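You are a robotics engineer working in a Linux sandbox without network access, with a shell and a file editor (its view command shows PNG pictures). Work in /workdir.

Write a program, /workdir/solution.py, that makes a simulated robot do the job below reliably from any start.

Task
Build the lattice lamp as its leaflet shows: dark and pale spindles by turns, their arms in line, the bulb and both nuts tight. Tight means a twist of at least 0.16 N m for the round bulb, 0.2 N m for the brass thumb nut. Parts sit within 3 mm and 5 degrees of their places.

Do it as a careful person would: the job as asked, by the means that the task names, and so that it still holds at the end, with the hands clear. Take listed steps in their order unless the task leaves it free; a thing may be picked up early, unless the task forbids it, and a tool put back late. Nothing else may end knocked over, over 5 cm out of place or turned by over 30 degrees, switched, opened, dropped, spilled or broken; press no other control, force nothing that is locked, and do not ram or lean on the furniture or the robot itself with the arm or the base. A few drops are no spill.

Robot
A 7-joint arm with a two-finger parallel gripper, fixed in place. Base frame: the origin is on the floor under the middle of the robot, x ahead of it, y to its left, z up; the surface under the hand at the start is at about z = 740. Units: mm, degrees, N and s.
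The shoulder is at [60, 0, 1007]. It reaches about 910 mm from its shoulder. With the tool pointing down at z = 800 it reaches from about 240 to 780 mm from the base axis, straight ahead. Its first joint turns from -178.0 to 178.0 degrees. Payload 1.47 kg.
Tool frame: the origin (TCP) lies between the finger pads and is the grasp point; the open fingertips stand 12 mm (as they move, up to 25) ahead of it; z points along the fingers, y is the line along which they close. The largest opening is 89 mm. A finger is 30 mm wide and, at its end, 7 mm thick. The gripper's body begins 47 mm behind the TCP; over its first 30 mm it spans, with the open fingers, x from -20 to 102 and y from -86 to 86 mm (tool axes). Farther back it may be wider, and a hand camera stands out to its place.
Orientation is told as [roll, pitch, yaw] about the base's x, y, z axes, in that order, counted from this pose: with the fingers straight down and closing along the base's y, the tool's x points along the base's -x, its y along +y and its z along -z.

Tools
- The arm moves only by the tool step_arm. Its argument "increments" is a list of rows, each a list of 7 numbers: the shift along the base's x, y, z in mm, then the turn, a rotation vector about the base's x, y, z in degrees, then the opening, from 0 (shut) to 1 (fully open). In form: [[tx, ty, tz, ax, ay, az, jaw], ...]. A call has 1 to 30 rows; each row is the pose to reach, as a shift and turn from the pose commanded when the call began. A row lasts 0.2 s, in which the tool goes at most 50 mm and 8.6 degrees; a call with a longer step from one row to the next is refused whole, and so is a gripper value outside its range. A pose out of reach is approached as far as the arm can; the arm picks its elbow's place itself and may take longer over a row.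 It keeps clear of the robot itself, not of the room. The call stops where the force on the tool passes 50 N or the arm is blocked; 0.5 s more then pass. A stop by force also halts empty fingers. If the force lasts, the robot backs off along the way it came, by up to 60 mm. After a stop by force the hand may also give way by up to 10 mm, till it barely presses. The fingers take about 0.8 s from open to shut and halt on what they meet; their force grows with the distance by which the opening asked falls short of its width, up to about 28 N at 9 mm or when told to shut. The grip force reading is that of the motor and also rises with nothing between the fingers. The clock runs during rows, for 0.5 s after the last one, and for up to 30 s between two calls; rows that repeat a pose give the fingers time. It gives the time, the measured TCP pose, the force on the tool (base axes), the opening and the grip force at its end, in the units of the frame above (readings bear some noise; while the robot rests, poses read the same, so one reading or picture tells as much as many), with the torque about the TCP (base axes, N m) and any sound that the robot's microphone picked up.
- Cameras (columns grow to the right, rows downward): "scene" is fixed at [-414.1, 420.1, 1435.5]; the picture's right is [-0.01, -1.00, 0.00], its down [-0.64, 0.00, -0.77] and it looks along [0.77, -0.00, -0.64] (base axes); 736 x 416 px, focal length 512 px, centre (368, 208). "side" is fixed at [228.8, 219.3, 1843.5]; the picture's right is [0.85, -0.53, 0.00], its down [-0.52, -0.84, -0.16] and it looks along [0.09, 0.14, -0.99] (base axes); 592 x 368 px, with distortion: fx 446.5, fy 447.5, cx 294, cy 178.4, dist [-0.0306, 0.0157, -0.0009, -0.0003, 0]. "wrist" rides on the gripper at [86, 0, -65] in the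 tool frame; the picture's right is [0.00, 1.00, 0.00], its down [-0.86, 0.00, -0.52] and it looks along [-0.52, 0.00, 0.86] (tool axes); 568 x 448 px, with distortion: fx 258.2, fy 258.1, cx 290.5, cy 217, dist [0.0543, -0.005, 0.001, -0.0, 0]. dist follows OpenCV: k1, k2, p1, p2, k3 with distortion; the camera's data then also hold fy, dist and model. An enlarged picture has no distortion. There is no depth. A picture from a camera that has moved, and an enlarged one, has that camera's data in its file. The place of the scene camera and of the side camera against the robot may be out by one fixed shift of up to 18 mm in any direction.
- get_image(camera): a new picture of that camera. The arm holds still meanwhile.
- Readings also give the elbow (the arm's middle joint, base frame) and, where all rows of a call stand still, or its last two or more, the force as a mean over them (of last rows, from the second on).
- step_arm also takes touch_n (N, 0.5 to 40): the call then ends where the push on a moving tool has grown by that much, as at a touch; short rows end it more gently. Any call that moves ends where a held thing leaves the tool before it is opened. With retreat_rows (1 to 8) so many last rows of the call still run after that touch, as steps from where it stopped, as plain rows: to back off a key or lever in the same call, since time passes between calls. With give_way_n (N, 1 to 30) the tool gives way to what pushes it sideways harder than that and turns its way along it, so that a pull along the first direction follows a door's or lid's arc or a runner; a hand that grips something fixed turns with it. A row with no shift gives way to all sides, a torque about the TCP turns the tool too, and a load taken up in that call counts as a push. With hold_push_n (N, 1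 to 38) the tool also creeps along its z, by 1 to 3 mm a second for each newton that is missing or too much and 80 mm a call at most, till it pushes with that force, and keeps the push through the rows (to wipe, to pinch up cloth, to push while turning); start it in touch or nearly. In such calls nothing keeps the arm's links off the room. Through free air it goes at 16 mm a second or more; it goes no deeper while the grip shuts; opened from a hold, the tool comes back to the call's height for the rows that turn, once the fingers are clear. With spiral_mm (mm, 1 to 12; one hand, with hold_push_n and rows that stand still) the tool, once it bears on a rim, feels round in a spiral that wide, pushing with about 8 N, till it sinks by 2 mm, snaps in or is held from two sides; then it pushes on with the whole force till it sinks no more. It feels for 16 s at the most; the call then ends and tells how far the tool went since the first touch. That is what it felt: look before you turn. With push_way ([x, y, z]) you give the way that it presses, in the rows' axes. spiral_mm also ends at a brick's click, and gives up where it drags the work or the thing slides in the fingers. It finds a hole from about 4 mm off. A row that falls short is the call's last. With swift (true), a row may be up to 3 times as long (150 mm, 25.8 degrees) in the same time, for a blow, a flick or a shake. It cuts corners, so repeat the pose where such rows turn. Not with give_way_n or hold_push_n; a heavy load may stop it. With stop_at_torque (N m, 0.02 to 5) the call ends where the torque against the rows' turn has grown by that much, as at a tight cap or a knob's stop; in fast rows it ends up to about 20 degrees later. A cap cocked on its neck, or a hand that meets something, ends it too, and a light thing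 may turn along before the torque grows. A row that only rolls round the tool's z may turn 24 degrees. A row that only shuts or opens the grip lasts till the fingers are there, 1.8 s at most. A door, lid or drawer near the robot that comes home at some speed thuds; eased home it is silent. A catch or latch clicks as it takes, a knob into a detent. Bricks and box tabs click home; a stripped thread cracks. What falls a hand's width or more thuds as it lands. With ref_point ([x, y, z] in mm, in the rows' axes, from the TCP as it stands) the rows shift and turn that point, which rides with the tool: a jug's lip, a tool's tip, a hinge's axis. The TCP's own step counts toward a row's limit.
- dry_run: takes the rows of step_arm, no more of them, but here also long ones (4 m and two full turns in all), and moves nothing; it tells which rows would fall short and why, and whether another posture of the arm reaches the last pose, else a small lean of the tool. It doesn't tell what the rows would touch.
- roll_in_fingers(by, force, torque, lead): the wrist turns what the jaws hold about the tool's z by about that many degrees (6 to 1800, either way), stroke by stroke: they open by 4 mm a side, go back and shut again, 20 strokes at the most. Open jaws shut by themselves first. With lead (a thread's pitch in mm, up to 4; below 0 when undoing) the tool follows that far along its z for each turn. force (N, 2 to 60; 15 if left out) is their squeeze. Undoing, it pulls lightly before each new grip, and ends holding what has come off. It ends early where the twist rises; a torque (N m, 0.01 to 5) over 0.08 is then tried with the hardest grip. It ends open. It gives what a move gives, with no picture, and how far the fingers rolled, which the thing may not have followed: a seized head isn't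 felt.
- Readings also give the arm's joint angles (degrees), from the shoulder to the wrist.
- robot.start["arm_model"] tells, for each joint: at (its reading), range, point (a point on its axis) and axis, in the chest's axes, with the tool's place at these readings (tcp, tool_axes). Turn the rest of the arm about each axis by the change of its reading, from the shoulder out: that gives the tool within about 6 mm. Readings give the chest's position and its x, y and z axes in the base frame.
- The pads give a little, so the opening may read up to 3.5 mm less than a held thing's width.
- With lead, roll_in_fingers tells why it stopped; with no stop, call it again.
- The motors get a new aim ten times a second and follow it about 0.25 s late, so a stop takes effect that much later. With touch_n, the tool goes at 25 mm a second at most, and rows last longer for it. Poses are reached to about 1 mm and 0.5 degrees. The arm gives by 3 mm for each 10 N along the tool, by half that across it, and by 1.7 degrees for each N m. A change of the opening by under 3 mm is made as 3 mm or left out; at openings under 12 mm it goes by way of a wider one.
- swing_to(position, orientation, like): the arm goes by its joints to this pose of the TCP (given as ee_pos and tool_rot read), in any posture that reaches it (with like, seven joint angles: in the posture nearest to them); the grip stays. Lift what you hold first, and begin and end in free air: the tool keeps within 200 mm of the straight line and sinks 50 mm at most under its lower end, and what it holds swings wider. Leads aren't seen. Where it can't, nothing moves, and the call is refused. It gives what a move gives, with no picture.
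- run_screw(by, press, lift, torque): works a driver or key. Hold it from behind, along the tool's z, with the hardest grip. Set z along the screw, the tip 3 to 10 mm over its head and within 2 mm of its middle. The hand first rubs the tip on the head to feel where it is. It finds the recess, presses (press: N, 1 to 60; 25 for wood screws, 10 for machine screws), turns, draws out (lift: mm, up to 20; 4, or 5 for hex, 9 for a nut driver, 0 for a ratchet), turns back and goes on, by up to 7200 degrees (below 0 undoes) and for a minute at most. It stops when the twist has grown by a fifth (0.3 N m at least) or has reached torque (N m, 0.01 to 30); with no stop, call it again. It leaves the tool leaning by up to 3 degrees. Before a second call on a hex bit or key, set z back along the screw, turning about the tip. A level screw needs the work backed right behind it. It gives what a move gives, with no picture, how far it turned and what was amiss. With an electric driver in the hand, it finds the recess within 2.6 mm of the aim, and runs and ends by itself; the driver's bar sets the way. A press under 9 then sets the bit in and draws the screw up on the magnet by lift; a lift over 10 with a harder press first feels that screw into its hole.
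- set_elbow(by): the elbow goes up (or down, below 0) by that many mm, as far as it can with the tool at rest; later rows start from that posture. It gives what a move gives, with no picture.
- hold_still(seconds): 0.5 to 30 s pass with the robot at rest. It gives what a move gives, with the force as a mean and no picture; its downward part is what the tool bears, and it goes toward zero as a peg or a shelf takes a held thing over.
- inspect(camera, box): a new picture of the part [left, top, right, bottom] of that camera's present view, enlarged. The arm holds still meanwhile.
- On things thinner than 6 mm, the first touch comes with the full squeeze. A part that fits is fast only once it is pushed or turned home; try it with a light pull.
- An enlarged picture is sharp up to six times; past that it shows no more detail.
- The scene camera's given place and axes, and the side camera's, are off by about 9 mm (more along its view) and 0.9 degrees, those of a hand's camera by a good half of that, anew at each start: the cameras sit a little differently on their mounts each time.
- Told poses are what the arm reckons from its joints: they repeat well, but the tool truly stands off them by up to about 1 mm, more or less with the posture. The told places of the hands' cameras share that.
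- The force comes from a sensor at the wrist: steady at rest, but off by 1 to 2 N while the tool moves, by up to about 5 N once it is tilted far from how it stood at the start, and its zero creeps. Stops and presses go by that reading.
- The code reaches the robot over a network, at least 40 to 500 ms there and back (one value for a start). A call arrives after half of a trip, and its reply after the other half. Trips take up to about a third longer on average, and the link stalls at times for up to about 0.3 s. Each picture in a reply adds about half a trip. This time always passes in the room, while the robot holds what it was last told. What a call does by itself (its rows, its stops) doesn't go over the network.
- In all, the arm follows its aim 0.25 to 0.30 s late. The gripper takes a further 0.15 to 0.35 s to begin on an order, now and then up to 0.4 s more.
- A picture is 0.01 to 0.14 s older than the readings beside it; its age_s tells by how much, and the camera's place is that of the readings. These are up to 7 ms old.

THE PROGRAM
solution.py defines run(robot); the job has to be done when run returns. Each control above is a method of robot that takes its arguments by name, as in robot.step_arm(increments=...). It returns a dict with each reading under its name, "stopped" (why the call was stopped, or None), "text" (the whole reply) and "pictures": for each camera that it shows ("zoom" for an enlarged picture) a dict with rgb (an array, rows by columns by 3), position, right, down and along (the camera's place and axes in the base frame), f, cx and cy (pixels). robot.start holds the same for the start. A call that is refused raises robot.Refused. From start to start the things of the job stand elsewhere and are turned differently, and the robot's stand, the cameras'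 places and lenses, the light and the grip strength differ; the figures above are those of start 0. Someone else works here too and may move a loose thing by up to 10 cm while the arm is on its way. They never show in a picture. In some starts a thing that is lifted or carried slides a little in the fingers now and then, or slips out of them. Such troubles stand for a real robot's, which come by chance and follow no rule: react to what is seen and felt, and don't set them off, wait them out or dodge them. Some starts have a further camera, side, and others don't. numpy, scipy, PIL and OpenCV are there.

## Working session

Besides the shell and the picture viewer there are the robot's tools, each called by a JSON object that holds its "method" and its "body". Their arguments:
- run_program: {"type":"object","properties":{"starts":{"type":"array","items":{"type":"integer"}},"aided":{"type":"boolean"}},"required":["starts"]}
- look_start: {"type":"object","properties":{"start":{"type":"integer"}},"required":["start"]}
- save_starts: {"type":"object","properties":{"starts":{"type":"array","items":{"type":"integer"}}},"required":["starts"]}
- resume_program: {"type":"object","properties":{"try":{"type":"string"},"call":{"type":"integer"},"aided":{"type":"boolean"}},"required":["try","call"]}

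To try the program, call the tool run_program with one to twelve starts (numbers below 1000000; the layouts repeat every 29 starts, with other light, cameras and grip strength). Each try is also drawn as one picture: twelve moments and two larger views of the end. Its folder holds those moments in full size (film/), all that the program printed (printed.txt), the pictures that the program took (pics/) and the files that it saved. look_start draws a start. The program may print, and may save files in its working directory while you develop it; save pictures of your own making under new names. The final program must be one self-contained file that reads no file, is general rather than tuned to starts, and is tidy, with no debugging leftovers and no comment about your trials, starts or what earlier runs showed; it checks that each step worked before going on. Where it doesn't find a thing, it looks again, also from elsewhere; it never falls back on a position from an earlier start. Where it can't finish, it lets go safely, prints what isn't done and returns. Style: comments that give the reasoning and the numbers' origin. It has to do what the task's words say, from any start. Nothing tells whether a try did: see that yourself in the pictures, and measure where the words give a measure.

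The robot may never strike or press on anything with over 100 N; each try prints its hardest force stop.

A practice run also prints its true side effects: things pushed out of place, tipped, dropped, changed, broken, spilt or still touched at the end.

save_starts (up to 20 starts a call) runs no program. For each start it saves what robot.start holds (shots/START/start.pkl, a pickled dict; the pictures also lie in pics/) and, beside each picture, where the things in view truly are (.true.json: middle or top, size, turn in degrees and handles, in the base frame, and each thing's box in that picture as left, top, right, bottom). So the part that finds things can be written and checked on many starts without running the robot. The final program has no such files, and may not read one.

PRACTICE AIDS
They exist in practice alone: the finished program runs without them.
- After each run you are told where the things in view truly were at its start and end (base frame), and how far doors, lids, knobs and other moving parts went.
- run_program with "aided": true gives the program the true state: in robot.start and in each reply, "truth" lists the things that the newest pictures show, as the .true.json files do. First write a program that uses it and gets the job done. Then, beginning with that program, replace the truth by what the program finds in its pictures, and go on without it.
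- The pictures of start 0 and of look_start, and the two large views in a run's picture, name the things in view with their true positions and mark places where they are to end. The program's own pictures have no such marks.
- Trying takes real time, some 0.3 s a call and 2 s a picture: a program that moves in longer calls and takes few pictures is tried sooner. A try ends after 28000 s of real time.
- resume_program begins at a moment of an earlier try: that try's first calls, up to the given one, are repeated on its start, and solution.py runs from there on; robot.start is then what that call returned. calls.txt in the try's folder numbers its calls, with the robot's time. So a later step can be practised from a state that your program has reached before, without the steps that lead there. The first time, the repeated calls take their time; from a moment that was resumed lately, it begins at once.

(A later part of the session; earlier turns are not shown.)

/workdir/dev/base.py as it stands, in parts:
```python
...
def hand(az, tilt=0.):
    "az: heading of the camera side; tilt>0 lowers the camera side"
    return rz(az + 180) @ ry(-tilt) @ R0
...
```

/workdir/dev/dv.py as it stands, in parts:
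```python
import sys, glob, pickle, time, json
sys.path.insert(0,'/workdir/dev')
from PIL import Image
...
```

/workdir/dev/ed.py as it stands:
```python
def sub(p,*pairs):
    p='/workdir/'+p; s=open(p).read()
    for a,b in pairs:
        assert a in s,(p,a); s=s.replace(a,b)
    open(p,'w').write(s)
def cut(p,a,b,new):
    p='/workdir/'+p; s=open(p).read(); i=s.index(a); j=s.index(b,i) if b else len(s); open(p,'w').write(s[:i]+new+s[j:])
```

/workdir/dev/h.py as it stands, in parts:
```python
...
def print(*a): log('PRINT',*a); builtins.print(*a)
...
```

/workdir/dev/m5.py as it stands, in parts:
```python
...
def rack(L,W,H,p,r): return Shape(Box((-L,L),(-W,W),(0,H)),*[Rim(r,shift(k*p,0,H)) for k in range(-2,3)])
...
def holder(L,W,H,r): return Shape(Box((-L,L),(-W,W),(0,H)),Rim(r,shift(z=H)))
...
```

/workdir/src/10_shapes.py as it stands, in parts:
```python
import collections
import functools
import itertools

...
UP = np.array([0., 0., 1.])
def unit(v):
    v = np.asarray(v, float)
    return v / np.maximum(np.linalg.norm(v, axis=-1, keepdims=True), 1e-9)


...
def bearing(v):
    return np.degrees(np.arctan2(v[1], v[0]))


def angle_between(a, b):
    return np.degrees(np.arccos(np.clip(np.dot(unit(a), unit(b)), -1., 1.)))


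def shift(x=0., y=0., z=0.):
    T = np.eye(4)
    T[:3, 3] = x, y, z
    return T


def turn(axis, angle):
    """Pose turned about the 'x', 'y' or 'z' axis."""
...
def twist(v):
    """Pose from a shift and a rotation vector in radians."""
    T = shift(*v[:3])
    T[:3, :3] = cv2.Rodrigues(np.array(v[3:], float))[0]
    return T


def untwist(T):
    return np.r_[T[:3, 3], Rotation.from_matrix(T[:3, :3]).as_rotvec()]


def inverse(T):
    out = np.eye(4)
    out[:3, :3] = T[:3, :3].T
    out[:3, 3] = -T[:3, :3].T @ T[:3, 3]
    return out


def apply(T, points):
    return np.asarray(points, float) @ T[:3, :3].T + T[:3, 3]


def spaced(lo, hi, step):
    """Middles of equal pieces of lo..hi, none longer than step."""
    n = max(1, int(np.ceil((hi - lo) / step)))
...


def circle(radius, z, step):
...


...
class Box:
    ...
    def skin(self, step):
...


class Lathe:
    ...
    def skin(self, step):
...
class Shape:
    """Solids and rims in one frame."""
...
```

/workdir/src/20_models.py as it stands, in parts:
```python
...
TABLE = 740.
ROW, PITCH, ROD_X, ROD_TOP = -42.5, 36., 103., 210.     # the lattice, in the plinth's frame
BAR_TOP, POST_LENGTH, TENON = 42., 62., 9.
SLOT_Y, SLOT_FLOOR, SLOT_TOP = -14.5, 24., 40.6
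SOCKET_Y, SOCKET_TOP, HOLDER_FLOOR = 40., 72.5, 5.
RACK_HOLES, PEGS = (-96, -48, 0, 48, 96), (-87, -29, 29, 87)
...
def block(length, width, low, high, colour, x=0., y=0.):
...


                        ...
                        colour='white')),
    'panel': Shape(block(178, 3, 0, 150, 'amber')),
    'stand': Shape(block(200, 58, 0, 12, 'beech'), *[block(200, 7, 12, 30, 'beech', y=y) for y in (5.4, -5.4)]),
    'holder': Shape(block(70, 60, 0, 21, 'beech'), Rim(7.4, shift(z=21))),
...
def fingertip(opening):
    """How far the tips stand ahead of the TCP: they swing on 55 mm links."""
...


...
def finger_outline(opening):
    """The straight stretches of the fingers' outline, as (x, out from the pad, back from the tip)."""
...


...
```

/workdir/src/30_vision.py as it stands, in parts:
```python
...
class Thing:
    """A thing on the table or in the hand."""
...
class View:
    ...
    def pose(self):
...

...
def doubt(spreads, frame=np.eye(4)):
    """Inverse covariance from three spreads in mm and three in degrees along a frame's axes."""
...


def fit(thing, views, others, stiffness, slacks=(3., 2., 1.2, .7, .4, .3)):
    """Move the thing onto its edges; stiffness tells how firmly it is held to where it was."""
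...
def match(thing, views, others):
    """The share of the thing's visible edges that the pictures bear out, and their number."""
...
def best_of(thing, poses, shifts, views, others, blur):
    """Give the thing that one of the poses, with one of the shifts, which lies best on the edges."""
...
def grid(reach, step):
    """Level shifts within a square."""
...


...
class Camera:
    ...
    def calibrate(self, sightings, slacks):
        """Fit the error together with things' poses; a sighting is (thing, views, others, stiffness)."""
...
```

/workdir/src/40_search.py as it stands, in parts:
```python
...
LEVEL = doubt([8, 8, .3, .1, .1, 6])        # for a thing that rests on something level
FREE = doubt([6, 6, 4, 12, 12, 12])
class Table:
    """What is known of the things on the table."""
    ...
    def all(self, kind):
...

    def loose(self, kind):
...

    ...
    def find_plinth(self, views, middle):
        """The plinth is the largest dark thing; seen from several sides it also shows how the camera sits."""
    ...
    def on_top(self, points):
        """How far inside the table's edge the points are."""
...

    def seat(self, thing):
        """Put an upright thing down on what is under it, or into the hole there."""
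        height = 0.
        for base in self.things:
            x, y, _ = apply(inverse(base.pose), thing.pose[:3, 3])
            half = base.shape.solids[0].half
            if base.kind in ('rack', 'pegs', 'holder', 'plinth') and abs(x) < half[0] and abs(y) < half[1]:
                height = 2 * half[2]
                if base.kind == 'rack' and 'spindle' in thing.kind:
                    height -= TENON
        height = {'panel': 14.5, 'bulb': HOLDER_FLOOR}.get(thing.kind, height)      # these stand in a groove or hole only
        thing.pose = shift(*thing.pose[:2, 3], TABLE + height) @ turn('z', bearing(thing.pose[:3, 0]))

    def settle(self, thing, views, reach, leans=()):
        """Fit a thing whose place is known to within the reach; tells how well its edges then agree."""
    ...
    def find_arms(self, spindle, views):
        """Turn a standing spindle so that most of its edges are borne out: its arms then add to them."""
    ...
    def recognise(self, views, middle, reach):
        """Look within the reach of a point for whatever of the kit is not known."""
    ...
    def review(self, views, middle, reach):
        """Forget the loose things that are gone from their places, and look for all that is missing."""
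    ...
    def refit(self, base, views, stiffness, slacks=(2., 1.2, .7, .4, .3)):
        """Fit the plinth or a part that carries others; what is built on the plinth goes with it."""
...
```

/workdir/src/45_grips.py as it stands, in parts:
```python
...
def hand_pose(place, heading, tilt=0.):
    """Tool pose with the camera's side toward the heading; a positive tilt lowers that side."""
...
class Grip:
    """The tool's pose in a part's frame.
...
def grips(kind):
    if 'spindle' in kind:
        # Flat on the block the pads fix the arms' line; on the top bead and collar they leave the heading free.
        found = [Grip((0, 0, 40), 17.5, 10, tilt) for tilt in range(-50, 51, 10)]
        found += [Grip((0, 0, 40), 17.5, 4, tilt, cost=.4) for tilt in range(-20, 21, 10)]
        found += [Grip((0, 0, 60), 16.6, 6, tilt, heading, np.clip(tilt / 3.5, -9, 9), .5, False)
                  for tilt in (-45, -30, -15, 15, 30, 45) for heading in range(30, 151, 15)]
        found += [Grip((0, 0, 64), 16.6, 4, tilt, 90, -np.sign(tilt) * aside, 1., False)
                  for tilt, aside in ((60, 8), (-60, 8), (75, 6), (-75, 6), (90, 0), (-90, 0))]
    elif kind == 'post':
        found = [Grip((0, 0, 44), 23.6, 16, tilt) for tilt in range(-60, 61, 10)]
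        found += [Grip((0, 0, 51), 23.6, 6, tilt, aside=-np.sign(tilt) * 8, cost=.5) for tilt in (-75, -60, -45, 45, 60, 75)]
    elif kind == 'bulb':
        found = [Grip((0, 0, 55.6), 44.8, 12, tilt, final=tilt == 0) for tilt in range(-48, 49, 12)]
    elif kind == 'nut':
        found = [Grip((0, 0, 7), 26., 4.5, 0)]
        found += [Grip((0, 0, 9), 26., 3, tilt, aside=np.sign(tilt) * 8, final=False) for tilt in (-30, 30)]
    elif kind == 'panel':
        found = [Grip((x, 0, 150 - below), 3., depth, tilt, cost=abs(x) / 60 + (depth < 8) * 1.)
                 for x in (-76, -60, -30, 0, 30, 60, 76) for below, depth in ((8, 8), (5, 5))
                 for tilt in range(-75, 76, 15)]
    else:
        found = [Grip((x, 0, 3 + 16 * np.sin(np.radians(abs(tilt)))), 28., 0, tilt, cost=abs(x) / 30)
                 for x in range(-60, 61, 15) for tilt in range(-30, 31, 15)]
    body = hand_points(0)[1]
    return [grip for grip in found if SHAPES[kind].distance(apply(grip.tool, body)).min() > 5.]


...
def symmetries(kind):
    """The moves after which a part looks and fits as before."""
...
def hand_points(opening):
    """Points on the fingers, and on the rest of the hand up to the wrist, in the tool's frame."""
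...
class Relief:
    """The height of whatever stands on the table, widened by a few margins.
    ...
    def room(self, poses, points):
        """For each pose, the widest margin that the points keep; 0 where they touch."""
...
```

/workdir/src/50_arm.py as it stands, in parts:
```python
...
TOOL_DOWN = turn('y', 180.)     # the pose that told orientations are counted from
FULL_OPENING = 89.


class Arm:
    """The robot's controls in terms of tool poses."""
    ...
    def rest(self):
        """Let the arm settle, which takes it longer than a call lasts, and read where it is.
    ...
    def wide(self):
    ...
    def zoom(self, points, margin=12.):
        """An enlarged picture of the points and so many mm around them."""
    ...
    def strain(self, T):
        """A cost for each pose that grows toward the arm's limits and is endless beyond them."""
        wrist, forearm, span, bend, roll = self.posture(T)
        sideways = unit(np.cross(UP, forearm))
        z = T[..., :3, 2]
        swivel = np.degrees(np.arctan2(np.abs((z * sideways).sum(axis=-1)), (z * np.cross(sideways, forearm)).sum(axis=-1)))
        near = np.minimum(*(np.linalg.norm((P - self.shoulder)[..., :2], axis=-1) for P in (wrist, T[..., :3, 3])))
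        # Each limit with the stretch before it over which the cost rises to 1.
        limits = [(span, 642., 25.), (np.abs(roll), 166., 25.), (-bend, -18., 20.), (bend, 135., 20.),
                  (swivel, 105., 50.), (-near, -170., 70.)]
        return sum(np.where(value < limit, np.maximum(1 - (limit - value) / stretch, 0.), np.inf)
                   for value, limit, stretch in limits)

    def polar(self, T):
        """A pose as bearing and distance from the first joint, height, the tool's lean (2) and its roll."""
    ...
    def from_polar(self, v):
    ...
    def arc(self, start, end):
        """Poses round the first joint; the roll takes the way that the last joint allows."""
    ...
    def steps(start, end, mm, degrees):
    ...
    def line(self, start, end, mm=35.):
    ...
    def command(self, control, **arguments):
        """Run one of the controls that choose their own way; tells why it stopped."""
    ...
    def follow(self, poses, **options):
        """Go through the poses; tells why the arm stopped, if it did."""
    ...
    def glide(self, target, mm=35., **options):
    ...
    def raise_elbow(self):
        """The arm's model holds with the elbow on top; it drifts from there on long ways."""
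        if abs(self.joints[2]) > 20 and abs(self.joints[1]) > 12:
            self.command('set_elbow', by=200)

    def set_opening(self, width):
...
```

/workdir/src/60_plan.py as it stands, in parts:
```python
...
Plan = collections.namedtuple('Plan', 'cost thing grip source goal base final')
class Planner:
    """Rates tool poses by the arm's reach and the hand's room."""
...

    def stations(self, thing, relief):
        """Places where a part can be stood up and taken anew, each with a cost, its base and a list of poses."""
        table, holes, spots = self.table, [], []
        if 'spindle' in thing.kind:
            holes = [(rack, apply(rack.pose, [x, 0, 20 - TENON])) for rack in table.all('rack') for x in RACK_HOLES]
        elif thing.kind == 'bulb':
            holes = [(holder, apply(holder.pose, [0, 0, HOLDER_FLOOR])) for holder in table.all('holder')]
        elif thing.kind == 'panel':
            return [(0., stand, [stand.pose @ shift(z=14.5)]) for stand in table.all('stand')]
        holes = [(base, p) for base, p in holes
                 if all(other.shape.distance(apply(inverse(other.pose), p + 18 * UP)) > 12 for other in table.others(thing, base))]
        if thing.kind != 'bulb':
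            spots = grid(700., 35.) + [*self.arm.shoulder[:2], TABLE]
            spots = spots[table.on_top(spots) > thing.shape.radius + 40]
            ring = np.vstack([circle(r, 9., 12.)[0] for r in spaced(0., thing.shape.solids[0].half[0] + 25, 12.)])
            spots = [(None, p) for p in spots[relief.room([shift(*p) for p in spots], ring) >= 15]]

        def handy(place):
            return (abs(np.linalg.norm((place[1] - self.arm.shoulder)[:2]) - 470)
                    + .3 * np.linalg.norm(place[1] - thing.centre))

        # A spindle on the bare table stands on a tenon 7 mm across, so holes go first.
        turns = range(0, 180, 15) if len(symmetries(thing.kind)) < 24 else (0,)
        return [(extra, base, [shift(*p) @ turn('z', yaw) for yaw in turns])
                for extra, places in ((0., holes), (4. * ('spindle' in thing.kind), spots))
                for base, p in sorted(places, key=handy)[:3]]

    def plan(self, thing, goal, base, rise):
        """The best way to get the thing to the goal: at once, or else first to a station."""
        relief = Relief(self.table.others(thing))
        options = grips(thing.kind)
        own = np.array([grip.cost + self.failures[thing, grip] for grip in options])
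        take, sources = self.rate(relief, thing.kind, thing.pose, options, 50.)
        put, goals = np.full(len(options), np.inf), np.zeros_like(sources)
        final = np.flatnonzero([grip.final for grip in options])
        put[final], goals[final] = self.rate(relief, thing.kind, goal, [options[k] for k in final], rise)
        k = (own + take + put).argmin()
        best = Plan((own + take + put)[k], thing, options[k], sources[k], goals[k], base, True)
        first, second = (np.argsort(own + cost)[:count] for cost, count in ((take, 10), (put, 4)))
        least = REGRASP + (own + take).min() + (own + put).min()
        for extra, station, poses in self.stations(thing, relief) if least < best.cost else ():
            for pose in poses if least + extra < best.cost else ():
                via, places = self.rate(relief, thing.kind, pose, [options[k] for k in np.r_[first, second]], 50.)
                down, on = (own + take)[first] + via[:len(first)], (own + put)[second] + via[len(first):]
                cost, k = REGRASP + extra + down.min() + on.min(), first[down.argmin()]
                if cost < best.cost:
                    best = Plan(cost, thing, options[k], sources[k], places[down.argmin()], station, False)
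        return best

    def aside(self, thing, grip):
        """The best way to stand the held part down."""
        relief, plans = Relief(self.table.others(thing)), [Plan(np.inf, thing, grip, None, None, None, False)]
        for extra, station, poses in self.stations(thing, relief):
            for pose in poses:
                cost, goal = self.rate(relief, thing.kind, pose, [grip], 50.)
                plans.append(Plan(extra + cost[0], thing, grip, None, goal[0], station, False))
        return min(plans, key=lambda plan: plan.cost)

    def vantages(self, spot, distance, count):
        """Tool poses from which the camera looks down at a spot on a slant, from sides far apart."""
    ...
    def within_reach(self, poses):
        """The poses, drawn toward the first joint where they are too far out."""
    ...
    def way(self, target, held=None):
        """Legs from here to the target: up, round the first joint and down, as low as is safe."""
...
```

```bash
cd /workdir && grep -E "want|short|block" runs/018_start2/log.txt | cut -c1-220
```

```text
   want [456.8, 44.8, -151.4] err [0.2, -0.4, 0.3, 0.1, 0.0, 0.1] j [43.8, 3.5, -21.8, 113.9, -8.6, 44.5, -152.9] [121.9, 32.1, 1296.0]
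   want [452.9, 43.1, -162.6] err [0.1, -0.1, -0.6, -0.0, -0.0, -0.1] j [42.7, 3.0, -21.4, 115.0, -5.1, 42.9, -163.6] [120.0, 29.0, 1296.9]
   want [451.1, 42.4, -171.2] err [-0.1, -0.3, -0.1, -0.0, -0.0, -0.3] j [41.9, 2.7, -21.2, 115.3, -2.1, 42.3, -171.8] [118.9, 28.0, 1297.1]
   want [450.5, 42.2, 180.0] err [-0.1, -0.3, 0.6, -0.1, -0.3, 0.0] j [-59.3, 29.3, 90.5, 113.2, -41.4, 51.8, -152.3] [177.9, -95.9, 1263.1]
   want [451.1, 42.4, 171.2] err [-0.5, 0.2, 0.0, 0.0, 0.4, -0.1] j [-59.2, 32.3, 91.1, 112.5, -41.6, 53.1, -158.4] [185.1, -107.1, 1254.9]
   want [452.9, 43.1, 162.6] err [0.1, -0.0, 0.2, -0.1, -0.1, -0.1] j [-59.5, 35.0, 91.9, 112.3, -42.4, 53.6, -164.5] [190.0, -117.1, 1247.9]
   want [464.3, 47.8, -138.2] err [-0.2, 0.5, -0.7, -0.1, -0.1, -0.0] j [-44.5, 14.3, 73.8, 110.7, -32.8, 52.8, -126.1] [157.0, -24.9, 1287.1]
   want [444.4, 68.0, -160.0] err [-0.4, 0.7, 0.2, -0.2, 0.1, 0.2] j [-94.9, 10.3, 119.2, 116.6, -9.8, 69.0, -152.3] [103.2, -30.9, 1299.9]
   want [444.4, 68.0, -168.0] err [1.0, -0.6, 0.4, 0.3, 0.0, -0.2] j [-92.9, 11.2, 117.2, 116.6, -10.4, 68.8, -159.6] [105.1, -35.9, 1299.0]
   want [444.4, 68.0, -174.0] err [0.4, -0.9, 0.1, 0.3, 0.1, 0.0] j [-93.9, 11.1, 118.1, 116.7, -10.2, 68.8, -166.0] [104.0, -35.0, 1298.9]
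   want [444.4, 68.0, -180.0] err [0.0, -0.5, 0.1, 0.0, -0.1, -0.1] j [-92.5, 11.7, 117.1, 116.8, -11.1, 68.9, -171.0] [105.0, -37.9, 1299.1]
   want [444.4, 68.0, 174.0] err [-0.2, 0.0, 0.1, 0.0, -0.1, -0.2] j [-87.6, 13.8, 113.3, 116.6, -13.5, 69.4, -175.0] [109.9, -47.9, 1296.0]
   want [444.4, 68.0, 168.0] err [0.1, -0.4, 0.3, -0.0, -0.0, -0.2] j [-78.1, 21.0, 107.2, 116.0, -21.2, 71.7, -174.9] [128.2, -78.0, 1286.0]
   want [444.4, 68.0, -150.0] err [0.1, -0.2, 0.2, -0.1, 0.0, 0.3] j [-86.3, 14.1, 112.2, 116.4, -14.0, 69.7, -139.1] [111.9, -49.0, 1296.1]
   want [609.1, 81.0, 0.0] err [-0.5, 1.6, -0.6, 0.1, 0.3, 0.0] j [-141.8, -39.0, 149.8, 62.6, 18.7, 83.0, -8.9] [248.9, 114.9, 1206.0]
   want [618.4, 82.9, 0.0] err [0.1, -0.4, -0.2, 0.4, -0.2, 0.0] j [-141.5, -42.1, 146.5, 58.6, 22.1, 84.6, -10.0] [256.9, 120.0, 1194.9]
   want [623.0, 84.0, 0.0] err [0.2, 0.1, 0.2, 0.1, 0.1, 0.0] j [-142.9, -44.4, 146.8, 54.3, 22.6, 86.8, -9.6] [265.9, 120.0, 1186.1]
   want [627.7, 85.3, 0.0] err [-0.6, 0.4, 0.6, 0.1, 0.1, 0.0] j [-143.9, -45.9, 147.1, 51.4, 23.1, 88.0, -9.3] [272.0, 119.0, 1178.9]
   want [632.4, 86.7, 0.0] err [0.1, -0.0, -0.2, 0.1, 0.1, 0.0] j [-145.2, -47.9, 147.4, 47.8, 23.7, 89.3, -9.0] [278.9, 117.9, 1169.8]
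   want [637.0, 88.3, 0.0] err [-0.2, -0.6, -0.1, 0.0, -0.1, -0.1] j [-146.1, -49.5, 147.5, 45.0, 24.1, 90.2, -8.6] [284.9, 117.1, 1163.9]
   want [641.7, 90.4, 0.0] err [-0.0, 0.3, 0.1, 0.0, -0.1, -0.1] j [-147.9, -52.2, 148.1, 39.7, 24.7, 92.3, -7.9] [294.1, 113.9, 1152.0]
   want [646.3, 93.4, 0.0] err [0.5, 0.5, -0.2, 0.0, -0.1, -0.1] j [-150.5, -55.8, 148.9, 32.4, 25.4, 95.3, -6.8] [306.0, 107.8, 1133.9]
   want [655.7, 97.8, 0.0] err [-6.3, -2.8, -0.3, 0.0, -0.1, -0.1] j [-153.8, -60.7, 149.9, 22.3, 26.3, 99.5, -5.2] [321.1, 98.9, 1111.1]
```

```bash
cd /workdir
python3 - <<'E'
import sys; sys.path.insert(0,'dev')
from ed import *
sub('src/20_models.py',
 ("SLOT_Y, SLOT_FLOOR, SLOT_TOP = -14.5, 24., 40.6\n","SLOT_Y, SLOT_FLOOR, SLOT_TOP, STAND_FLOOR = -14.5, 24., 40.6, 12.\n"),
 ("block(178, 3, 0, 150, 'amber')","block(179.6, 3, 0, 149.5, 'amber')"),
 ("Shape(block(200, 58, 0, 12, 'beech'), *[block(200, 7, 12, 30, 'beech', y=y) for y in (5.4, -5.4)])",
  "Shape(block(200, 60, 0, STAND_FLOOR, 'beech'), *[block(200, 7, STAND_FLOOR, 30, 'beech', y=y) for y in (7, -7)])"))
sub('src/45_grips.py',
 ("found = [Grip((0, 0, 7), 26., 4.5, 0)]\n",
  "found = [Grip((0, 0, 7), 26., 4.5, tilt, cost=1.5 * abs(tilt)) for tilt in (0, -1.5, 1.5, -3, 3)]\n"))
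sub('src/50_arm.py',
 ("limits = [(span, 642., 25.), (np.abs(roll), 166., 25.),","limits = [(span, SPAN, 28.), (np.abs(roll), 181., 35.),"),
 ("FULL_OPENING = 89.\n","FULL_OPENING = 89.\nSPAN = 646.     # from shoulder to wrist, with the elbow still bent by 10 degrees\n"),
 ("""        if abs(self.joints[2]) > 20 and abs(self.joints[1]) > 12:
            self.command('set_elbow', by=200)
""","""        if 20 < abs(self.joints[2]) < 160 and abs(self.joints[1]) > 12:
            self.command('set_elbow', by=200)

    def untwist_shoulder(self):
        \"\"\"Swing to the same tool pose with the third joint back at its middle; needs free air.\"\"\"
        like = [bearing(self.pose[:3, 3] - self.shoulder), 0., 0., self.joints[3], 0., *self.joints[5:]]
        self.command('swing_to', position=self.reply['ee_pos'], orientation=self.reply['tool_rot'],
                     like=[float(angle) for angle in like])
"""))
sub('src/60_plan.py',("> 641.","> SPAN"),("shift(z=14.5)","shift(z=STAND_FLOOR)"))
sub('src/40_search.py',("{'panel': 14.5,","{'panel': STAND_FLOOR,"))
E
grep -n "14.5" src/*.py
```

```text
src/20_models.py:10:SLOT_Y, SLOT_FLOOR, SLOT_TOP, STAND_FLOOR = -14.5, 24., 40.6, 12.
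```

```bash
cd /workdir && cat > src/70_work.py <<'E'


# ---------------------------------------------------------------------------
# Handling the parts.
# ---------------------------------------------------------------------------
class Hitch(Exception):
    """A step did not go as expected."""


LOOKOUT = TABLE + 340.      # clears the leaflet, the tallest thing
# Level offsets at which a hole is felt for; the chamfers catch a part from about 1 mm off.
TAPS = np.vstack([np.zeros((1, 3)), circle(1.4, 0., 1.5)[0][::2], circle(2.8, 0., 1.6)[0]])


def squared(seen, planned):
    """A part's pose in the closed hand: the pads centre it, and leave it its place and lean in their plane."""
    change = untwist(seen @ inverse(planned))
    return twist(change * [1, 0, 1, 0, 1, 0]) @ planned


def twin(kind, pose, like):
    """Of the poses in which a part looks as in this one, the nearest to the other."""
    alike = pose @ symmetries(kind)
    return alike[(alike[:, :3, :3] * like[:3, :3]).sum(axis=(1, 2)).argmax()]


def play(thing):
    """How freely a look from the grip's side may move a part; it shows the panel edge on only."""
    if thing.kind == 'panel':
        return doubt([.05, 2., .05, .5, .02, .5], thing.pose)
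    return LEVEL if thing.lean < 20 else FREE


class Worker:
    """Looks for things, takes them and puts them down."""

    def __init__(self, robot):
        self.robot = robot
        self.arm = Arm(robot)
        self.table = Table(self.arm.camera)
        self.planner = Planner(self.arm, self.table)
        self.held = self.grip = self.in_hand = None
        self.sweeps = 0
        scene = robot.start['pictures']['scene']        # the fixed camera is aimed at the work
        eye, along = np.array(scene['position']), np.array(scene['along'])
        self.middle = eye + along * (TABLE - eye[2]) / along[2]

    def rise(self):
        """Straight up, to above everything on the table."""
        arm = self.arm
        arm.follow(self.planner.within_reach(arm.line(arm.pose, shift(z=max(0., LOOKOUT - arm.pose[2, 3])) @ arm.pose)))
        arm.raise_elbow()
        self.track()

    def travel(self, target, loosely=False):
        arm = self.arm
        if abs(arm.joints[2]) > 85:
            # At 420 mm from the first joint the upper arm stands upright, so it can turn on the spot.
            self.go(arm.from_polar(arm.polar(arm.pose) * [1, 0, 0, 0, 0, 1] + [0, 420., LOOKOUT + 70., 0, 0, 0]))
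            arm.untwist_shoulder()
        self.go(target)
        self.check('the pose is out of reach' if arm.steps(arm.pose, target, 5., 3.) > 1 and not loosely else None)

    def go(self, target):
        arm = self.arm
        arm.raise_elbow()
        self.track()
        for leg in self.planner.way(target, self.held):
            if len(leg) > 1 or arm.steps(arm.pose, leg[0], 1., .5) > 1:
                self.check(arm.follow(leg))
        arm.raise_elbow()

    def track(self):
        if self.held:
            self.held.pose = self.arm.pose @ self.in_hand

    def check(self, stopped):
        """Raise a hitch if a move was cut short or the part is out of the hand."""
        self.track()
        if self.held and (self.arm.opening < max(self.grip.width - 5., 1.) or 'left' in (stopped or '')):
            self.table.things.remove(self.held)
            self.held = None
            raise Hitch('the part slipped out')
        if stopped:
            raise Hitch(stopped)

    def sweep(self):
        """Pictures of the whole table from two arcs round the robot, each time from a little elsewhere."""
        arm, views = self.arm, []
        middle = bearing(self.middle - arm.shoulder) + (0, 6, -4)[self.sweeps % 3]
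        self.sweeps += 1
        self.rise()
        arm.set_opening(FULL_OPENING)
        for azimuth, distance, heading in ([(14 * k - 9, 400., 90) for k in range(-4, 5)]
                                           + [(11 * k + 6, 590., -90) for k in range(5, -6, -1)]):
            lookout = hand_pose((distance, 0., LOOKOUT), heading, -15.)
            arm.follow(arm.arc(arm.pose, shift(*arm.shoulder[:2]) @ turn('z', middle + azimuth) @ lookout))
            views.append(arm.wide())
        return views

    def study(self, spot, reach, count):
        """Enlarged pictures of a spot's surroundings from several sides."""
        views = []
        self.rise()
        self.arm.set_opening(FULL_OPENING)
        for pose in self.planner.vantages(spot, 330., count):
            self.travel(pose, loosely=True)
            views.append(self.arm.zoom([spot], reach))
        return views

    def survey(self):
        """Find the plinth, learn from it how the camera sits, and find all else."""
        arm, table = self.arm, self.table
        while not table.plinth:
            if self.sweeps == 3:
                raise Hitch('the plinth is not to be seen')
            views = self.sweep()
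            table.find_plinth(views, self.middle)
        table.things = [table.plinth]
        fingers = []
        for opening in (50., 20.):
            arm.set_opening(opening)
            fingers.append(arm.zoom(apply(arm.pose, finger_outline(50.).ends.reshape(-1, 3)), 8.))
        table.calibrate(views, fingers)
        table.recognise(views, table.plinth.centre, 720.)
        self.search(views)

    def search(self, views=()):
        """Look for what is missing: closely where the pictures give a hint of it, then on the whole table."""
        table = self.table
        for _ in range(2):
            for spot in table.hints(views):
                if table.lacks():
                    table.recognise(self.study(spot, 110., 4), spot, 130.)
            if not table.lacks() or self.sweeps > 12:
                return
            views = self.sweep()
            table.follow_plinth(views)
            table.review(views, table.plinth.centre, 660.)

    def picture(self, thing, margin):
        return self.arm.zoom(apply(thing.pose, thing.shape.skin), margin)

    def confirm(self, thing, views):
        """Raise a hitch, and forget the thing, if the pictures do not show it."""
        if match(thing, views, self.table.others(thing))[0] < .45:
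            self.table.things.remove(thing)
            raise Hitch('the part is not where it was')

    def look(self, thing):
        """Fit a loose thing from close by."""
        table, view = self.table, self.picture(thing, 12.)
        if thing.kind == 'panel':
            fit(thing, [view], table.others(thing), play(thing))
        else:
            table.settle(thing, [view], 5.)
        if 'spindle' in thing.kind and thing.lean < 20:
            table.find_arms(thing, [view])
        self.confirm(thing, [view])
        return view

    def take(self, plan, view):
        """Come down on a part, look once more and lift it."""
        arm, thing, grip = self.arm, plan.thing, plan.grip
        tool = plan.source @ grip.tool
        self.planner.failures[thing, grip] += 1.5       # should it come to this part again, another grip is tried
        self.check(arm.glide(shift(z=50) @ tool))
        self.check(arm.glide(tool, 5., touch_n=6.))
        close = self.picture(thing, 8.)
        fit(thing, [view, close], self.table.others(thing), play(thing), (1.5, 1., .6, .4, .3))
        self.confirm(thing, [view, close])
        arm.set_opening(0.)
        arm.rest()
        if abs(arm.opening - grip.width) > min(3.2, grip.width - 1.):
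            raise Hitch('the fingers did not close on the part')
        source = twin(thing.kind, thing.pose, plan.source)
        self.held, self.grip, self.in_hand = thing, grip, squared(inverse(arm.pose) @ source, inverse(grip.tool))
        self.check(arm.glide(shift(z=20) @ arm.aim, 5., touch_n=12.))
        self.check(arm.glide(shift(z=30) @ arm.aim, 15.))
        if self.table.over_plinth(source[:3, 3]):
            self.rise()

    def look_in_hand(self, view):
        """See whether the part has slid between the pads."""
        thing, tool = self.held, self.arm.pose
        self.track()
        others = self.table.others(thing)
        expected = match(thing, [view], others)[0]
        trial, pivot = Thing(thing.kind, thing.pose), tool @ shift(z=fingertip(self.grip.width) - 12.)
        best_of(trial, [pivot @ turn('y', lean) @ inverse(pivot) @ thing.pose for lean in range(-12, 13, 2)],
                grid(8., 1.)[:, [0, 2, 1]] @ tool[:3, :3].T, [view], others, .8)
        fit(trial, [view], others, doubt([2., .1, 2., .1, 3., .1], tool), (1.2, .7, .5, .4, .3, .3))
        found = match(trial, [view], others)[0]
        if found > expected + .12:
            self.in_hand = inverse(tool) @ trial.pose
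            self.track()
        if max(found, expected) < .4:
            raise Hitch('the part sits askew in the hand')

    def carry(self, plan, height):
        """Bring the held part this high over its goal and look at both; gives the goal as then seen."""
        arm, thing, base, goal = self.arm, self.held, plan.base, plan.goal
        self.travel(shift(z=height) @ goal @ inverse(self.in_hand))
        foot = thing.shape.skin[thing.shape.skin[:, 2] < 1.]
        view = arm.zoom(np.vstack([apply(thing.pose, thing.shape.skin), apply(shift(z=-28.) @ thing.pose, foot)]), 14.)
        self.check(None)
        if thing.kind != 'panel':
            self.look_in_hand(view)
        if base:
            relative = inverse(base.pose) @ goal
            share, count = self.table.refit(base, [view], doubt([1., 1., .3, .05, .05, .2]))
            if share < .35 and count > 40:
                raise Hitch('the place is not where it was')
            goal = base.pose @ relative
        if not self.planner.has_room(thing, goal @ inverse(self.in_hand), self.grip.gap):
            raise Hitch('as the part now sits, the hand has no room')
        return goal

    def press(self, tool, mm, force):
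        """Go to the pose until the part touches; tells how far above the pose that was."""
        stopped = self.arm.glide(tool, mm, touch_n=force)
        self.check(None if 'as much as was asked' in (stopped or '') else stopped)
        return self.arm.pose[2, 3] - tool[2, 3]

    def enter(self, tool, entry):
        """Bring the part 4.5 mm into a hole that it meets so far above the tool's pose; gives that pose, corrected.

        The arm gives 3 mm for 10 N, so a part that misses bears on the rim with 15 N at most."""
        arm = self.arm
        self.press(shift(z=entry + 4.) @ tool, 5., 6.)
        force, torque = arm.force, arm.torque
        for tap in TAPS:
            if tap.any():
                self.check(arm.follow([shift(z=entry + 3.) @ aimed, shift(*tap[:2], entry + 3.) @ tool]))
            aimed = shift(*tap) @ tool
            for _ in range(4):
                above = self.press(shift(z=entry - 4.5) @ aimed, 1.5, 14.)
                push = arm.force - force
                end_caught = self.held.shape.radius > 100 and abs((arm.torque - torque) @ tool[:3, 1]) > .25
                if above < 1.4 and push[2] < 3.5 and not end_caught:
                    return aimed
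                if np.linalg.norm(push[:2]) < 1.:
                    break
                aimed = shift(*.8 * unit(push[:2])) @ aimed       # the chamfer pushes toward the hole's middle
        raise Hitch('the part does not go in')

    def lower(self, goal, entries):
        """Bring the held part down to the goal, through each hole that it meets on the way."""
        arm, tool = self.arm, goal @ inverse(self.in_hand)
        self.check(arm.glide(shift(z=arm.pose[2, 3] - tool[2, 3]) @ tool, 10.))
        for entry in entries:
            tool = self.enter(tool, entry)
        if arm.pose[2, 3] - tool[2, 3] > 7:
            self.press(shift(z=4.) @ tool, 5., 8.)
        force = arm.force
        for depth in (2., 4.5, 7.):
            if self.press(shift(z=-depth) @ tool, 1.5, 9.) > depth + 2.5:
                raise Hitch('the part does not go home')
            if arm.force[2] - force[2] > 1.5 or arm.pose[2, 3] > tool[2, 3] + 1. - depth:
                break
        return arm.force - force

    def release(self, pose):
        """Let go of the part, which then has this pose, and back off."""
        arm = self.arm
        arm.set_opening(self.grip.gap)
        if self.held:
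            self.held.pose, self.held = pose, None
        arm.glide(shift(z=15) @ arm.aim, 5.)
        arm.glide(shift(z=35) @ arm.aim, 15.)

    def stand(self, plan):
        """Stand the held part at a station."""
        entries = [TABLE + plan.base.shape.skin[:, 2].max() - plan.goal[2, 3]] if plan.base else []
        goal = self.carry(plan, sum(entries) + 20.)
        self.lower(goal, entries)
        self.release(goal)

    def set_down(self):
        """Be rid of the held part: at a station, or failing that by laying it on the bare table."""
        thing = self.held
        try:
            self.rise()
            plan = self.planner.aside(thing, self.grip, False)
            if np.isfinite(plan.cost):
                self.stand(plan)
        except Hitch as hitch:
            print(f'setting the {thing.kind} aside: {hitch}')
        if self.held:
            self.rise()
            plan = self.planner.aside(thing, self.grip, True)
            tool = plan.goal @ inverse(self.in_hand)
            self.travel(shift(z=25.) @ tool, loosely=True)
            self.press(shift(z=-15.) @ tool, 3., 4.)
            self.release(plan.goal)
            self.table.things.remove(thing)     # it may topple, so it is looked for anew
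E
cat > src/80_build.py <<'E'


# ---------------------------------------------------------------------------
# Building the lamp.
# ---------------------------------------------------------------------------
# A place gives a part's pose in the plinth's frame, the heights over it at which the part meets a hole
# or rod, and the pose against it in which the hand's work on the part ends.
Place = collections.namedtuple('Place', 'name kind pose entries before', defaults=((), np.eye(4)))
THREADS = {'bulb': (2.8, .16), 'nut': (1.25, .2)}       # lead, and the twist that the task asks for
MIDDLE_RAIL = shift(0, ROW, BAR_TOP + POST_LENGTH)


class Builder(Worker):
    """Works through the leaflet."""

    def __init__(self, robot):
        super().__init__(robot)
        self.places = []
        self.tight = set()      # the names of the places whose thread was felt to be tight

    def read_leaflet(self):
        """The leaflet's steps in their order."""
        def away(x):
            return np.linalg.norm((apply(self.table.plinth.pose, [x, ROW, 0]) - self.arm.shoulder)[:2])

        # The hand leans away from the rods and toward the robot, so outer and far spindles go first.
        holes = sorted(range(-2, 3), key=lambda k: (abs(k) < 2, -away(k * PITCH)))
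        rods = (('left', -ROD_X), ('right', ROD_X))
        places = [Place('bulb', 'bulb', shift(0, SOCKET_Y, 57.), (SOCKET_TOP - 63.7,), shift(z=6.7))]
        for level, rail_name, floor, colours in (('lower', 'middle rail', BAR_TOP, ('dark', 'pale')),
                                                 ('upper', 'top rail', MIDDLE_RAIL[2, 3] + 20, ('pale', 'dark'))):
            places += [Place(f'{level} {side} post', 'post', shift(x, ROW, floor), (ROD_TOP - floor,)) for side, x in rods]
            places += [Place(f'{level} spindle {k + 3}', colours[k % 2] + ' spindle',
                             shift(k * PITCH, ROW, floor - TENON), (TENON,)) for k in holes]
            places.append(Place(rail_name, rail_name, shift(0, ROW, floor + POST_LENGTH),
                                (ROD_TOP - floor - POST_LENGTH, TENON)))
        places += [Place(f'{side} nut', 'nut', shift(x, ROW, 202.), (), shift(z=7.)) for side, x in rods]
        # The finger behind the top rail needs the panel leaning back, so it is let go 6 mm over the slot's floor.
        self.places = places + [Place('panel', 'panel', shift(0, SLOT_Y, SLOT_FLOOR), (SLOT_TOP - SLOT_FLOOR - 6.,),
                                      shift(z=10.) @ turn('x', -3.) @ shift(z=-4.))]

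    def undone(self):
        return [place for place in self.places if all(thing.place != place.name for thing in self.table.things)]

    def layer(self, place):
        """The posts and spindles that stand free when this place's turn has come."""
        before = itertools.takewhile(lambda other: other is not place, self.places)
        return list(itertools.takewhile(lambda other: other.name.startswith(('lower', 'upper')), list(before)[::-1]))

    def goal(self, place):
        """What carries the place, and the part's pose there."""
        plinth = self.table.plinth
        if place.name.startswith('upper spindle'):
            rail = self.table.all('middle rail')[0]
            return rail, twin(rail.kind, rail.pose, plinth.pose) @ inverse(MIDDLE_RAIL) @ place.pose
        return plinth, plinth.pose @ place.pose

    @staticmethod
    def hover(place):
        """The height over its goal at which a part is looked at: clear of its neighbours' arms, or of the rod."""
        return max(place.entries, default=0.) + (28. if 'spindle' in place.kind else 14.)

    def plan(self, place, things):
        """The best plan for getting one of the things into the place; any that lie on the plinth go first."""
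        base, goal = self.goal(place)
        plans = [self.planner.plan(thing, goal @ place.before, base, self.hover(place)) for thing in things]
        plans = [plan for plan in plans if np.isfinite(plan.cost)]
        if not plans:
            raise Hitch('no grip has room' if things else 'no such part is to be seen')
        return min(plans, key=lambda plan: (not self.table.over_plinth(plan.thing.centre), plan.cost))

    def fetch(self, place):
        """Take a part for the place, planning anew on what a close look shows."""
        arm, table = self.arm, self.table
        for panel in table.loose('panel') if place.kind == 'panel' else ():
            views = self.study(panel.centre, 130., 3)
            fit(panel, views, table.others(panel), FREE, (6., 4., 3., 2., 1.2, .7, .4, .3))
            self.confirm(panel, views)
        plan = self.plan(place, table.loose(place.kind))
        for _ in range(3):
            tool = plan.source @ plan.grip.tool
            arm.set_opening(plan.grip.gap + 3.)
            self.travel(shift(z=60) @ tool)
            view = self.look(plan.thing)
            plan = self.plan(place, [plan.thing])
            if arm.steps(tool, plan.source @ plan.grip.tool, 15., 12.) < 1 and plan.grip.gap < arm.opening + 1.:
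                self.take(plan, view)
                return plan
        raise Hitch('the looks do not agree')

    def slot_in(self, goal):
        """The slot is barely longer than the panel, so one corner goes in first and is drawn to the slot's end."""
        arm = self.arm

        def at(along, height, tilt):
            corner = goal @ shift(90.)
            return shift(z=height) @ corner @ shift(along) @ turn('y', tilt) @ inverse(corner) @ goal @ inverse(self.in_hand)

        def resisted(tool, mm):
            self.press(tool, mm, 4.)
            arm.rest()
            return abs((arm.torque - torque) @ tool[:3, 1]) > .12 or arm.force[2] - force[2] > 2.5

        self.check(arm.glide(at(-7., 22., 0.), 10.))
        arm.rest()
        force, torque = arm.force, arm.torque
        # The stops at the slot's ends reach to 7 mm over the goal.
        if resisted(at(-7., 8.5, 0.), 2.) or resisted(at(-7., 1.5, 3.), 1.5):
            raise Hitch('the panel does not go in')
        for along in np.arange(-4., 8., 1.2):
            if resisted(at(along, 1.5, 3.), 1.5):
                break
        if resisted(at(along - 1., 0., 0.), 1.5) and resisted(at(along - 2., 0., 0.), 1.5):
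            raise Hitch('an end of the panel is caught')

    def centre_nut(self, goal):
        """Set the nut on the rod's tip, and follow the tip's push until it sits centred."""
        for _ in range(4):
            push = self.lower(goal, ())
            if np.linalg.norm(push[:2]) < 2.:
                return
            goal = shift(*.6 * unit(push[:2])) @ goal
            self.check(self.arm.glide(shift(z=3.) @ self.arm.pose, 2.))
        self.lower(goal, ())

    def tighten(self, place):
        """Screw the part in the fingers down until the wrist feels the twist, with some to spare."""
        lead, twist_asked = THREADS[place.kind]
        spare = 1.4
        for _ in range(int(10. / lead) + 3):        # the threads are 8 mm long
            stopped = self.arm.command('roll_in_fingers', by=360, force=15, torque=spare * twist_asked, lead=lead)
            if 'rose to the torque' in (stopped or ''):
                self.tight.add(place.name)
                break
            if 'nothing' in (stopped or ''):
                break
            spare = 1.15 if stopped else spare

    def install(self, place):
        """Get a part into the place and see that it sits there."""
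        goal = self.goal(place)[1]
        started = [thing for thing in self.table.loose(place.kind)
                   if place.kind in THREADS and np.linalg.norm((thing.pose - goal)[:2, 3]) < 4.]
        if started:
            plan = self.plan(place, started)
            tool, self.grip = shift(z=(plan.thing.pose - plan.goal)[2, 3]) @ plan.goal @ plan.grip.tool, plan.grip
            self.arm.set_opening(plan.grip.gap)
            self.travel(shift(z=20.) @ tool)
            self.check(self.arm.glide(tool, 5., touch_n=6.))
        else:
            for _ in range(3):
                plan = self.fetch(place)
                if plan.final:
                    break
                self.stand(plan)
            else:
                raise Hitch('the part cannot be brought to a grip that fits')
            goal = self.carry(plan, self.hover(place))
            if place.kind == 'panel':
                self.slot_in(goal)
            elif place.kind == 'nut':
                self.centre_nut(goal)
            else:
                self.lower(goal, place.entries)
        if place.kind in THREADS:
            self.tighten(place)
        plan.thing.pose = self.goal(place)[1]
        self.release(plan.thing.pose)
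        views = self.study(plan.thing.centre, 130., 2) if place.kind == 'panel' else [self.picture(plan.thing, 10.)]
        if not self.judge(place, views):
            raise Hitch('the part is not seen to sit right')

    def judge(self, place, views):
        """Tell whether a part sits right at the place; one that only sits near it counts as loose."""
        table, goal = self.table, self.goal(place)[1]
        thing = Thing(place.kind, goal)
        table.things = [other for other in table.things
                        if other.kind != thing.kind or np.linalg.norm(other.centre - thing.centre) > 20.]
        best_of(thing, [goal], np.arange(0., 11., 1.5)[:, None] * UP, views, table.things, 1.)
        if 'spindle' in thing.kind and match(thing, views, table.things)[0] < .7 or len(views) > 1 and 'spindle' in thing.kind:
            table.find_arms(thing, views)
        spreads = [.3, .3, 3., .1, .1, .1] if place.kind in THREADS else [1.5, 1.5, 1.5, 1.5, 1.5, 5.]
        fit(thing, views, table.things, doubt(spreads))
        if match(thing, views, table.things)[0] < .5:
            return False
        table.things.append(thing)
        # Within the task's 3 mm and 5 degrees, less what the pictures may be out by.
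        seen = twin(thing.kind, thing.pose, goal)
        off = np.linalg.norm(apply(seen, thing.shape.centre) - apply(goal, thing.shape.centre))
        turned = angle_between(seen[:3, 0], goal[:3, 0]) if len(symmetries(thing.kind)) < 24 else 0.
        if off < 2.6 and max(turned, angle_between(seen[:3, 2], UP)) < 3.2:
            if place.kind not in THREADS or place.name in self.tight:
                thing.place, thing.pose = place.name, goal
        return bool(thing.place)

    def check_layer(self, rail):
        """Before a rail shuts them in, see that the posts and spindles still sit right."""
        views = self.study(apply(self.table.plinth.pose @ rail.pose, [0, 0, -25.]), 130., 2)
        if not all([self.judge(place, views) for place in self.layer(rail)]):
            raise Hitch('a part under it does not sit right')

    def recover(self, place):
        """After a hitch: get clear with an empty hand, and see how things stand where it happened."""
        arm, table = self.arm, self.table
        spot = np.r_[arm.pose[:2, 3], TABLE + 20.]
        self.empty_hand()
        at_lamp = table.over_plinth(spot, 60.)
        views = self.study(spot + 60. * at_lamp * UP, 170., 5)
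        if at_lamp:
            table.follow_plinth(views)
            for other in self.layer(place) + [place]:
                self.judge(other, views)
        table.review(views, spot, 140.)     # things are moved by 100 mm at most
        self.search(views)

    def empty_hand(self):
        if self.held:
            self.set_down()
        if not self.arm.jaw:
            self.arm.set_opening(self.arm.opening + 12.)
        self.rise()

    def build(self):
        """Work through the places; after a hitch, put things in order and go on from the first one undone."""
        hitches = collections.Counter()
        upset = None
        while self.undone() and max(hitches.values(), default=0) < 7:
            place = upset or self.undone()[0]
            try:
                if upset:
                    self.recover(place)
                else:
                    if 'rail' in place.kind:
                        self.check_layer(place)
                    self.install(place)
                upset = None
            except (Hitch, self.robot.Refused) as hitch:
                print(f'{place.name}: {hitch}')
                hitches[place.name] += 1
                upset = place


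def run(robot):
    builder = Builder(robot)
    try:
        builder.survey()
        builder.read_leaflet()
        builder.build()
        builder.empty_hand()
    except (Hitch, robot.Refused) as hitch:
        print(f'stopped: {hitch}')
    if not builder.places:
        print('nothing is built')
    elif builder.undone():
        print('not done: ' + ', '.join(place.name for place in builder.undone()))
    else:
        print('the lamp is built')
E
python3 - <<'E'
import sys; sys.path.insert(0,'/workdir/dev')
from ed import *
cut('src/60_plan.py',"    def stations(self, thing, relief):","    def plan(self",'''    def has_room(self, thing, tool, gap):
        relief = Relief(self.table.others(thing))
        return all(relief.room([tool], points)[0] > 0 for points in hand_points(round(gap) - 4))

    def stations(self, thing, relief, bare=False):
        """Places where a part can be stood up and taken anew, each with a cost, its base and a list of poses."""
        table, holes, spots = self.table, [], []
        if 'spindle' in thing.kind:
            holes = [(rack, apply(rack.pose, [x, 0, 20 - TENON])) for rack in table.all('rack') for x in RACK_HOLES]
        elif thing.kind == 'bulb':
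            holes = [(holder, apply(holder.pose, [0, 0, HOLDER_FLOOR])) for holder in table.all('holder')]
        elif thing.kind == 'panel' and not bare:
            return [(0., stand, [stand.pose @ shift(z=STAND_FLOOR)]) for stand in table.all('stand')]
        holes = [(base, p) for base, p in holes if not bare
                 and all(other.shape.distance(apply(inverse(other.pose), p + 18 * UP)) > 12 for other in table.others(thing, base))]
        if thing.kind != 'bulb' or bare:
            spots = grid(700., 35.) + [*self.arm.shoulder[:2], TABLE]
            spots = spots[table.on_top(spots) > thing.shape.radius + 40]
            ring = np.vstack([circle(r, 9., 12.)[0] for r in spaced(0., min(thing.shape.solids[0].half[0], 25.) + 25, 12.)])
            spots = [(None, p) for p in spots[relief.room([shift(*p) for p in spots], ring) >= 15]]

        def handy(place):
            return (abs(np.linalg.norm((place[1] - self.arm.shoulder)[:2]) - 470)
                    + .3 * np.linalg.norm(place[1] - thing.centre))

        def fitting(p):
            turns = range(0, 180, 15) if len(symmetries(thing.kind)) < 24 else (0,)
            poses = np.array([shift(*p) @ turn('z', yaw) for yaw in turns])
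            if thing.shape.radius > 100:
                poses = poses[relief.room(shift(z=9.) @ poses, thing.shape.skin) >= 15]
            return list(poses)

        # A spindle on the bare table stands on a tenon 7 mm across, so holes go first.
        found = []
        for extra, places in ((0., holes), (4. * ('spindle' in thing.kind), spots)):
            stations = ((extra, base, fitting(p)) for base, p in sorted(places, key=handy))
            found += itertools.islice((station for station in stations if station[2]), 3)
        return found

''')
sub('src/60_plan.py',("def aside(self, thing, grip):","def aside(self, thing, grip, bare):"),
 ("""        \"\"\"The best way to stand the held part down.\"\"\"
        relief, plans = Relief(self.table.others(thing)), [Plan(np.inf, thing, grip, None, None, None, False)]
        for extra, station, poses in self.stations(thing, relief):""",
  """        \"\"\"The best way to stand the held part down, if wished on the bare table.\"\"\"
        relief, plans = Relief(self.table.others(thing)), []
        for extra, station, poses in self.stations(thing, relief, bare):"""),
 ("        return min(plans, key=lambda plan: plan.cost)\n\n    def vantages","        return min(plans, key=lambda plan: plan.cost, default=None)\n\n    def vantages"))
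sub('src/70_work.py',("            if np.isfinite(plan.cost):\n                self.stand(plan)","            if plan and np.isfinite(plan.cost):\n                self.stand(plan)"),
 ("            plan = self.planner.aside(thing, self.grip, True)\n","            plan = self.planner.aside(thing, self.grip, True)\n            if not plan:\n                raise Hitch('there is no room to lay the part down')\n"))
sub('src/50_arm.py',("""        self.command('swing_to', position=self.reply['ee_pos'], orientation=self.reply['tool_rot'],
                     like=[float(angle) for angle in like])
""","""        with contextlib.suppress(self.robot.Refused):       # then the arm works on as it is
            self.command('swing_to', position=self.reply['ee_pos'], orientation=self.reply['tool_rot'],
                         like=[float(angle) for angle in like])
"""))
sub('src/10_shapes.py',("import collections\n","import collections\nimport contextlib\n"))
E
```

```text
(no output)
```

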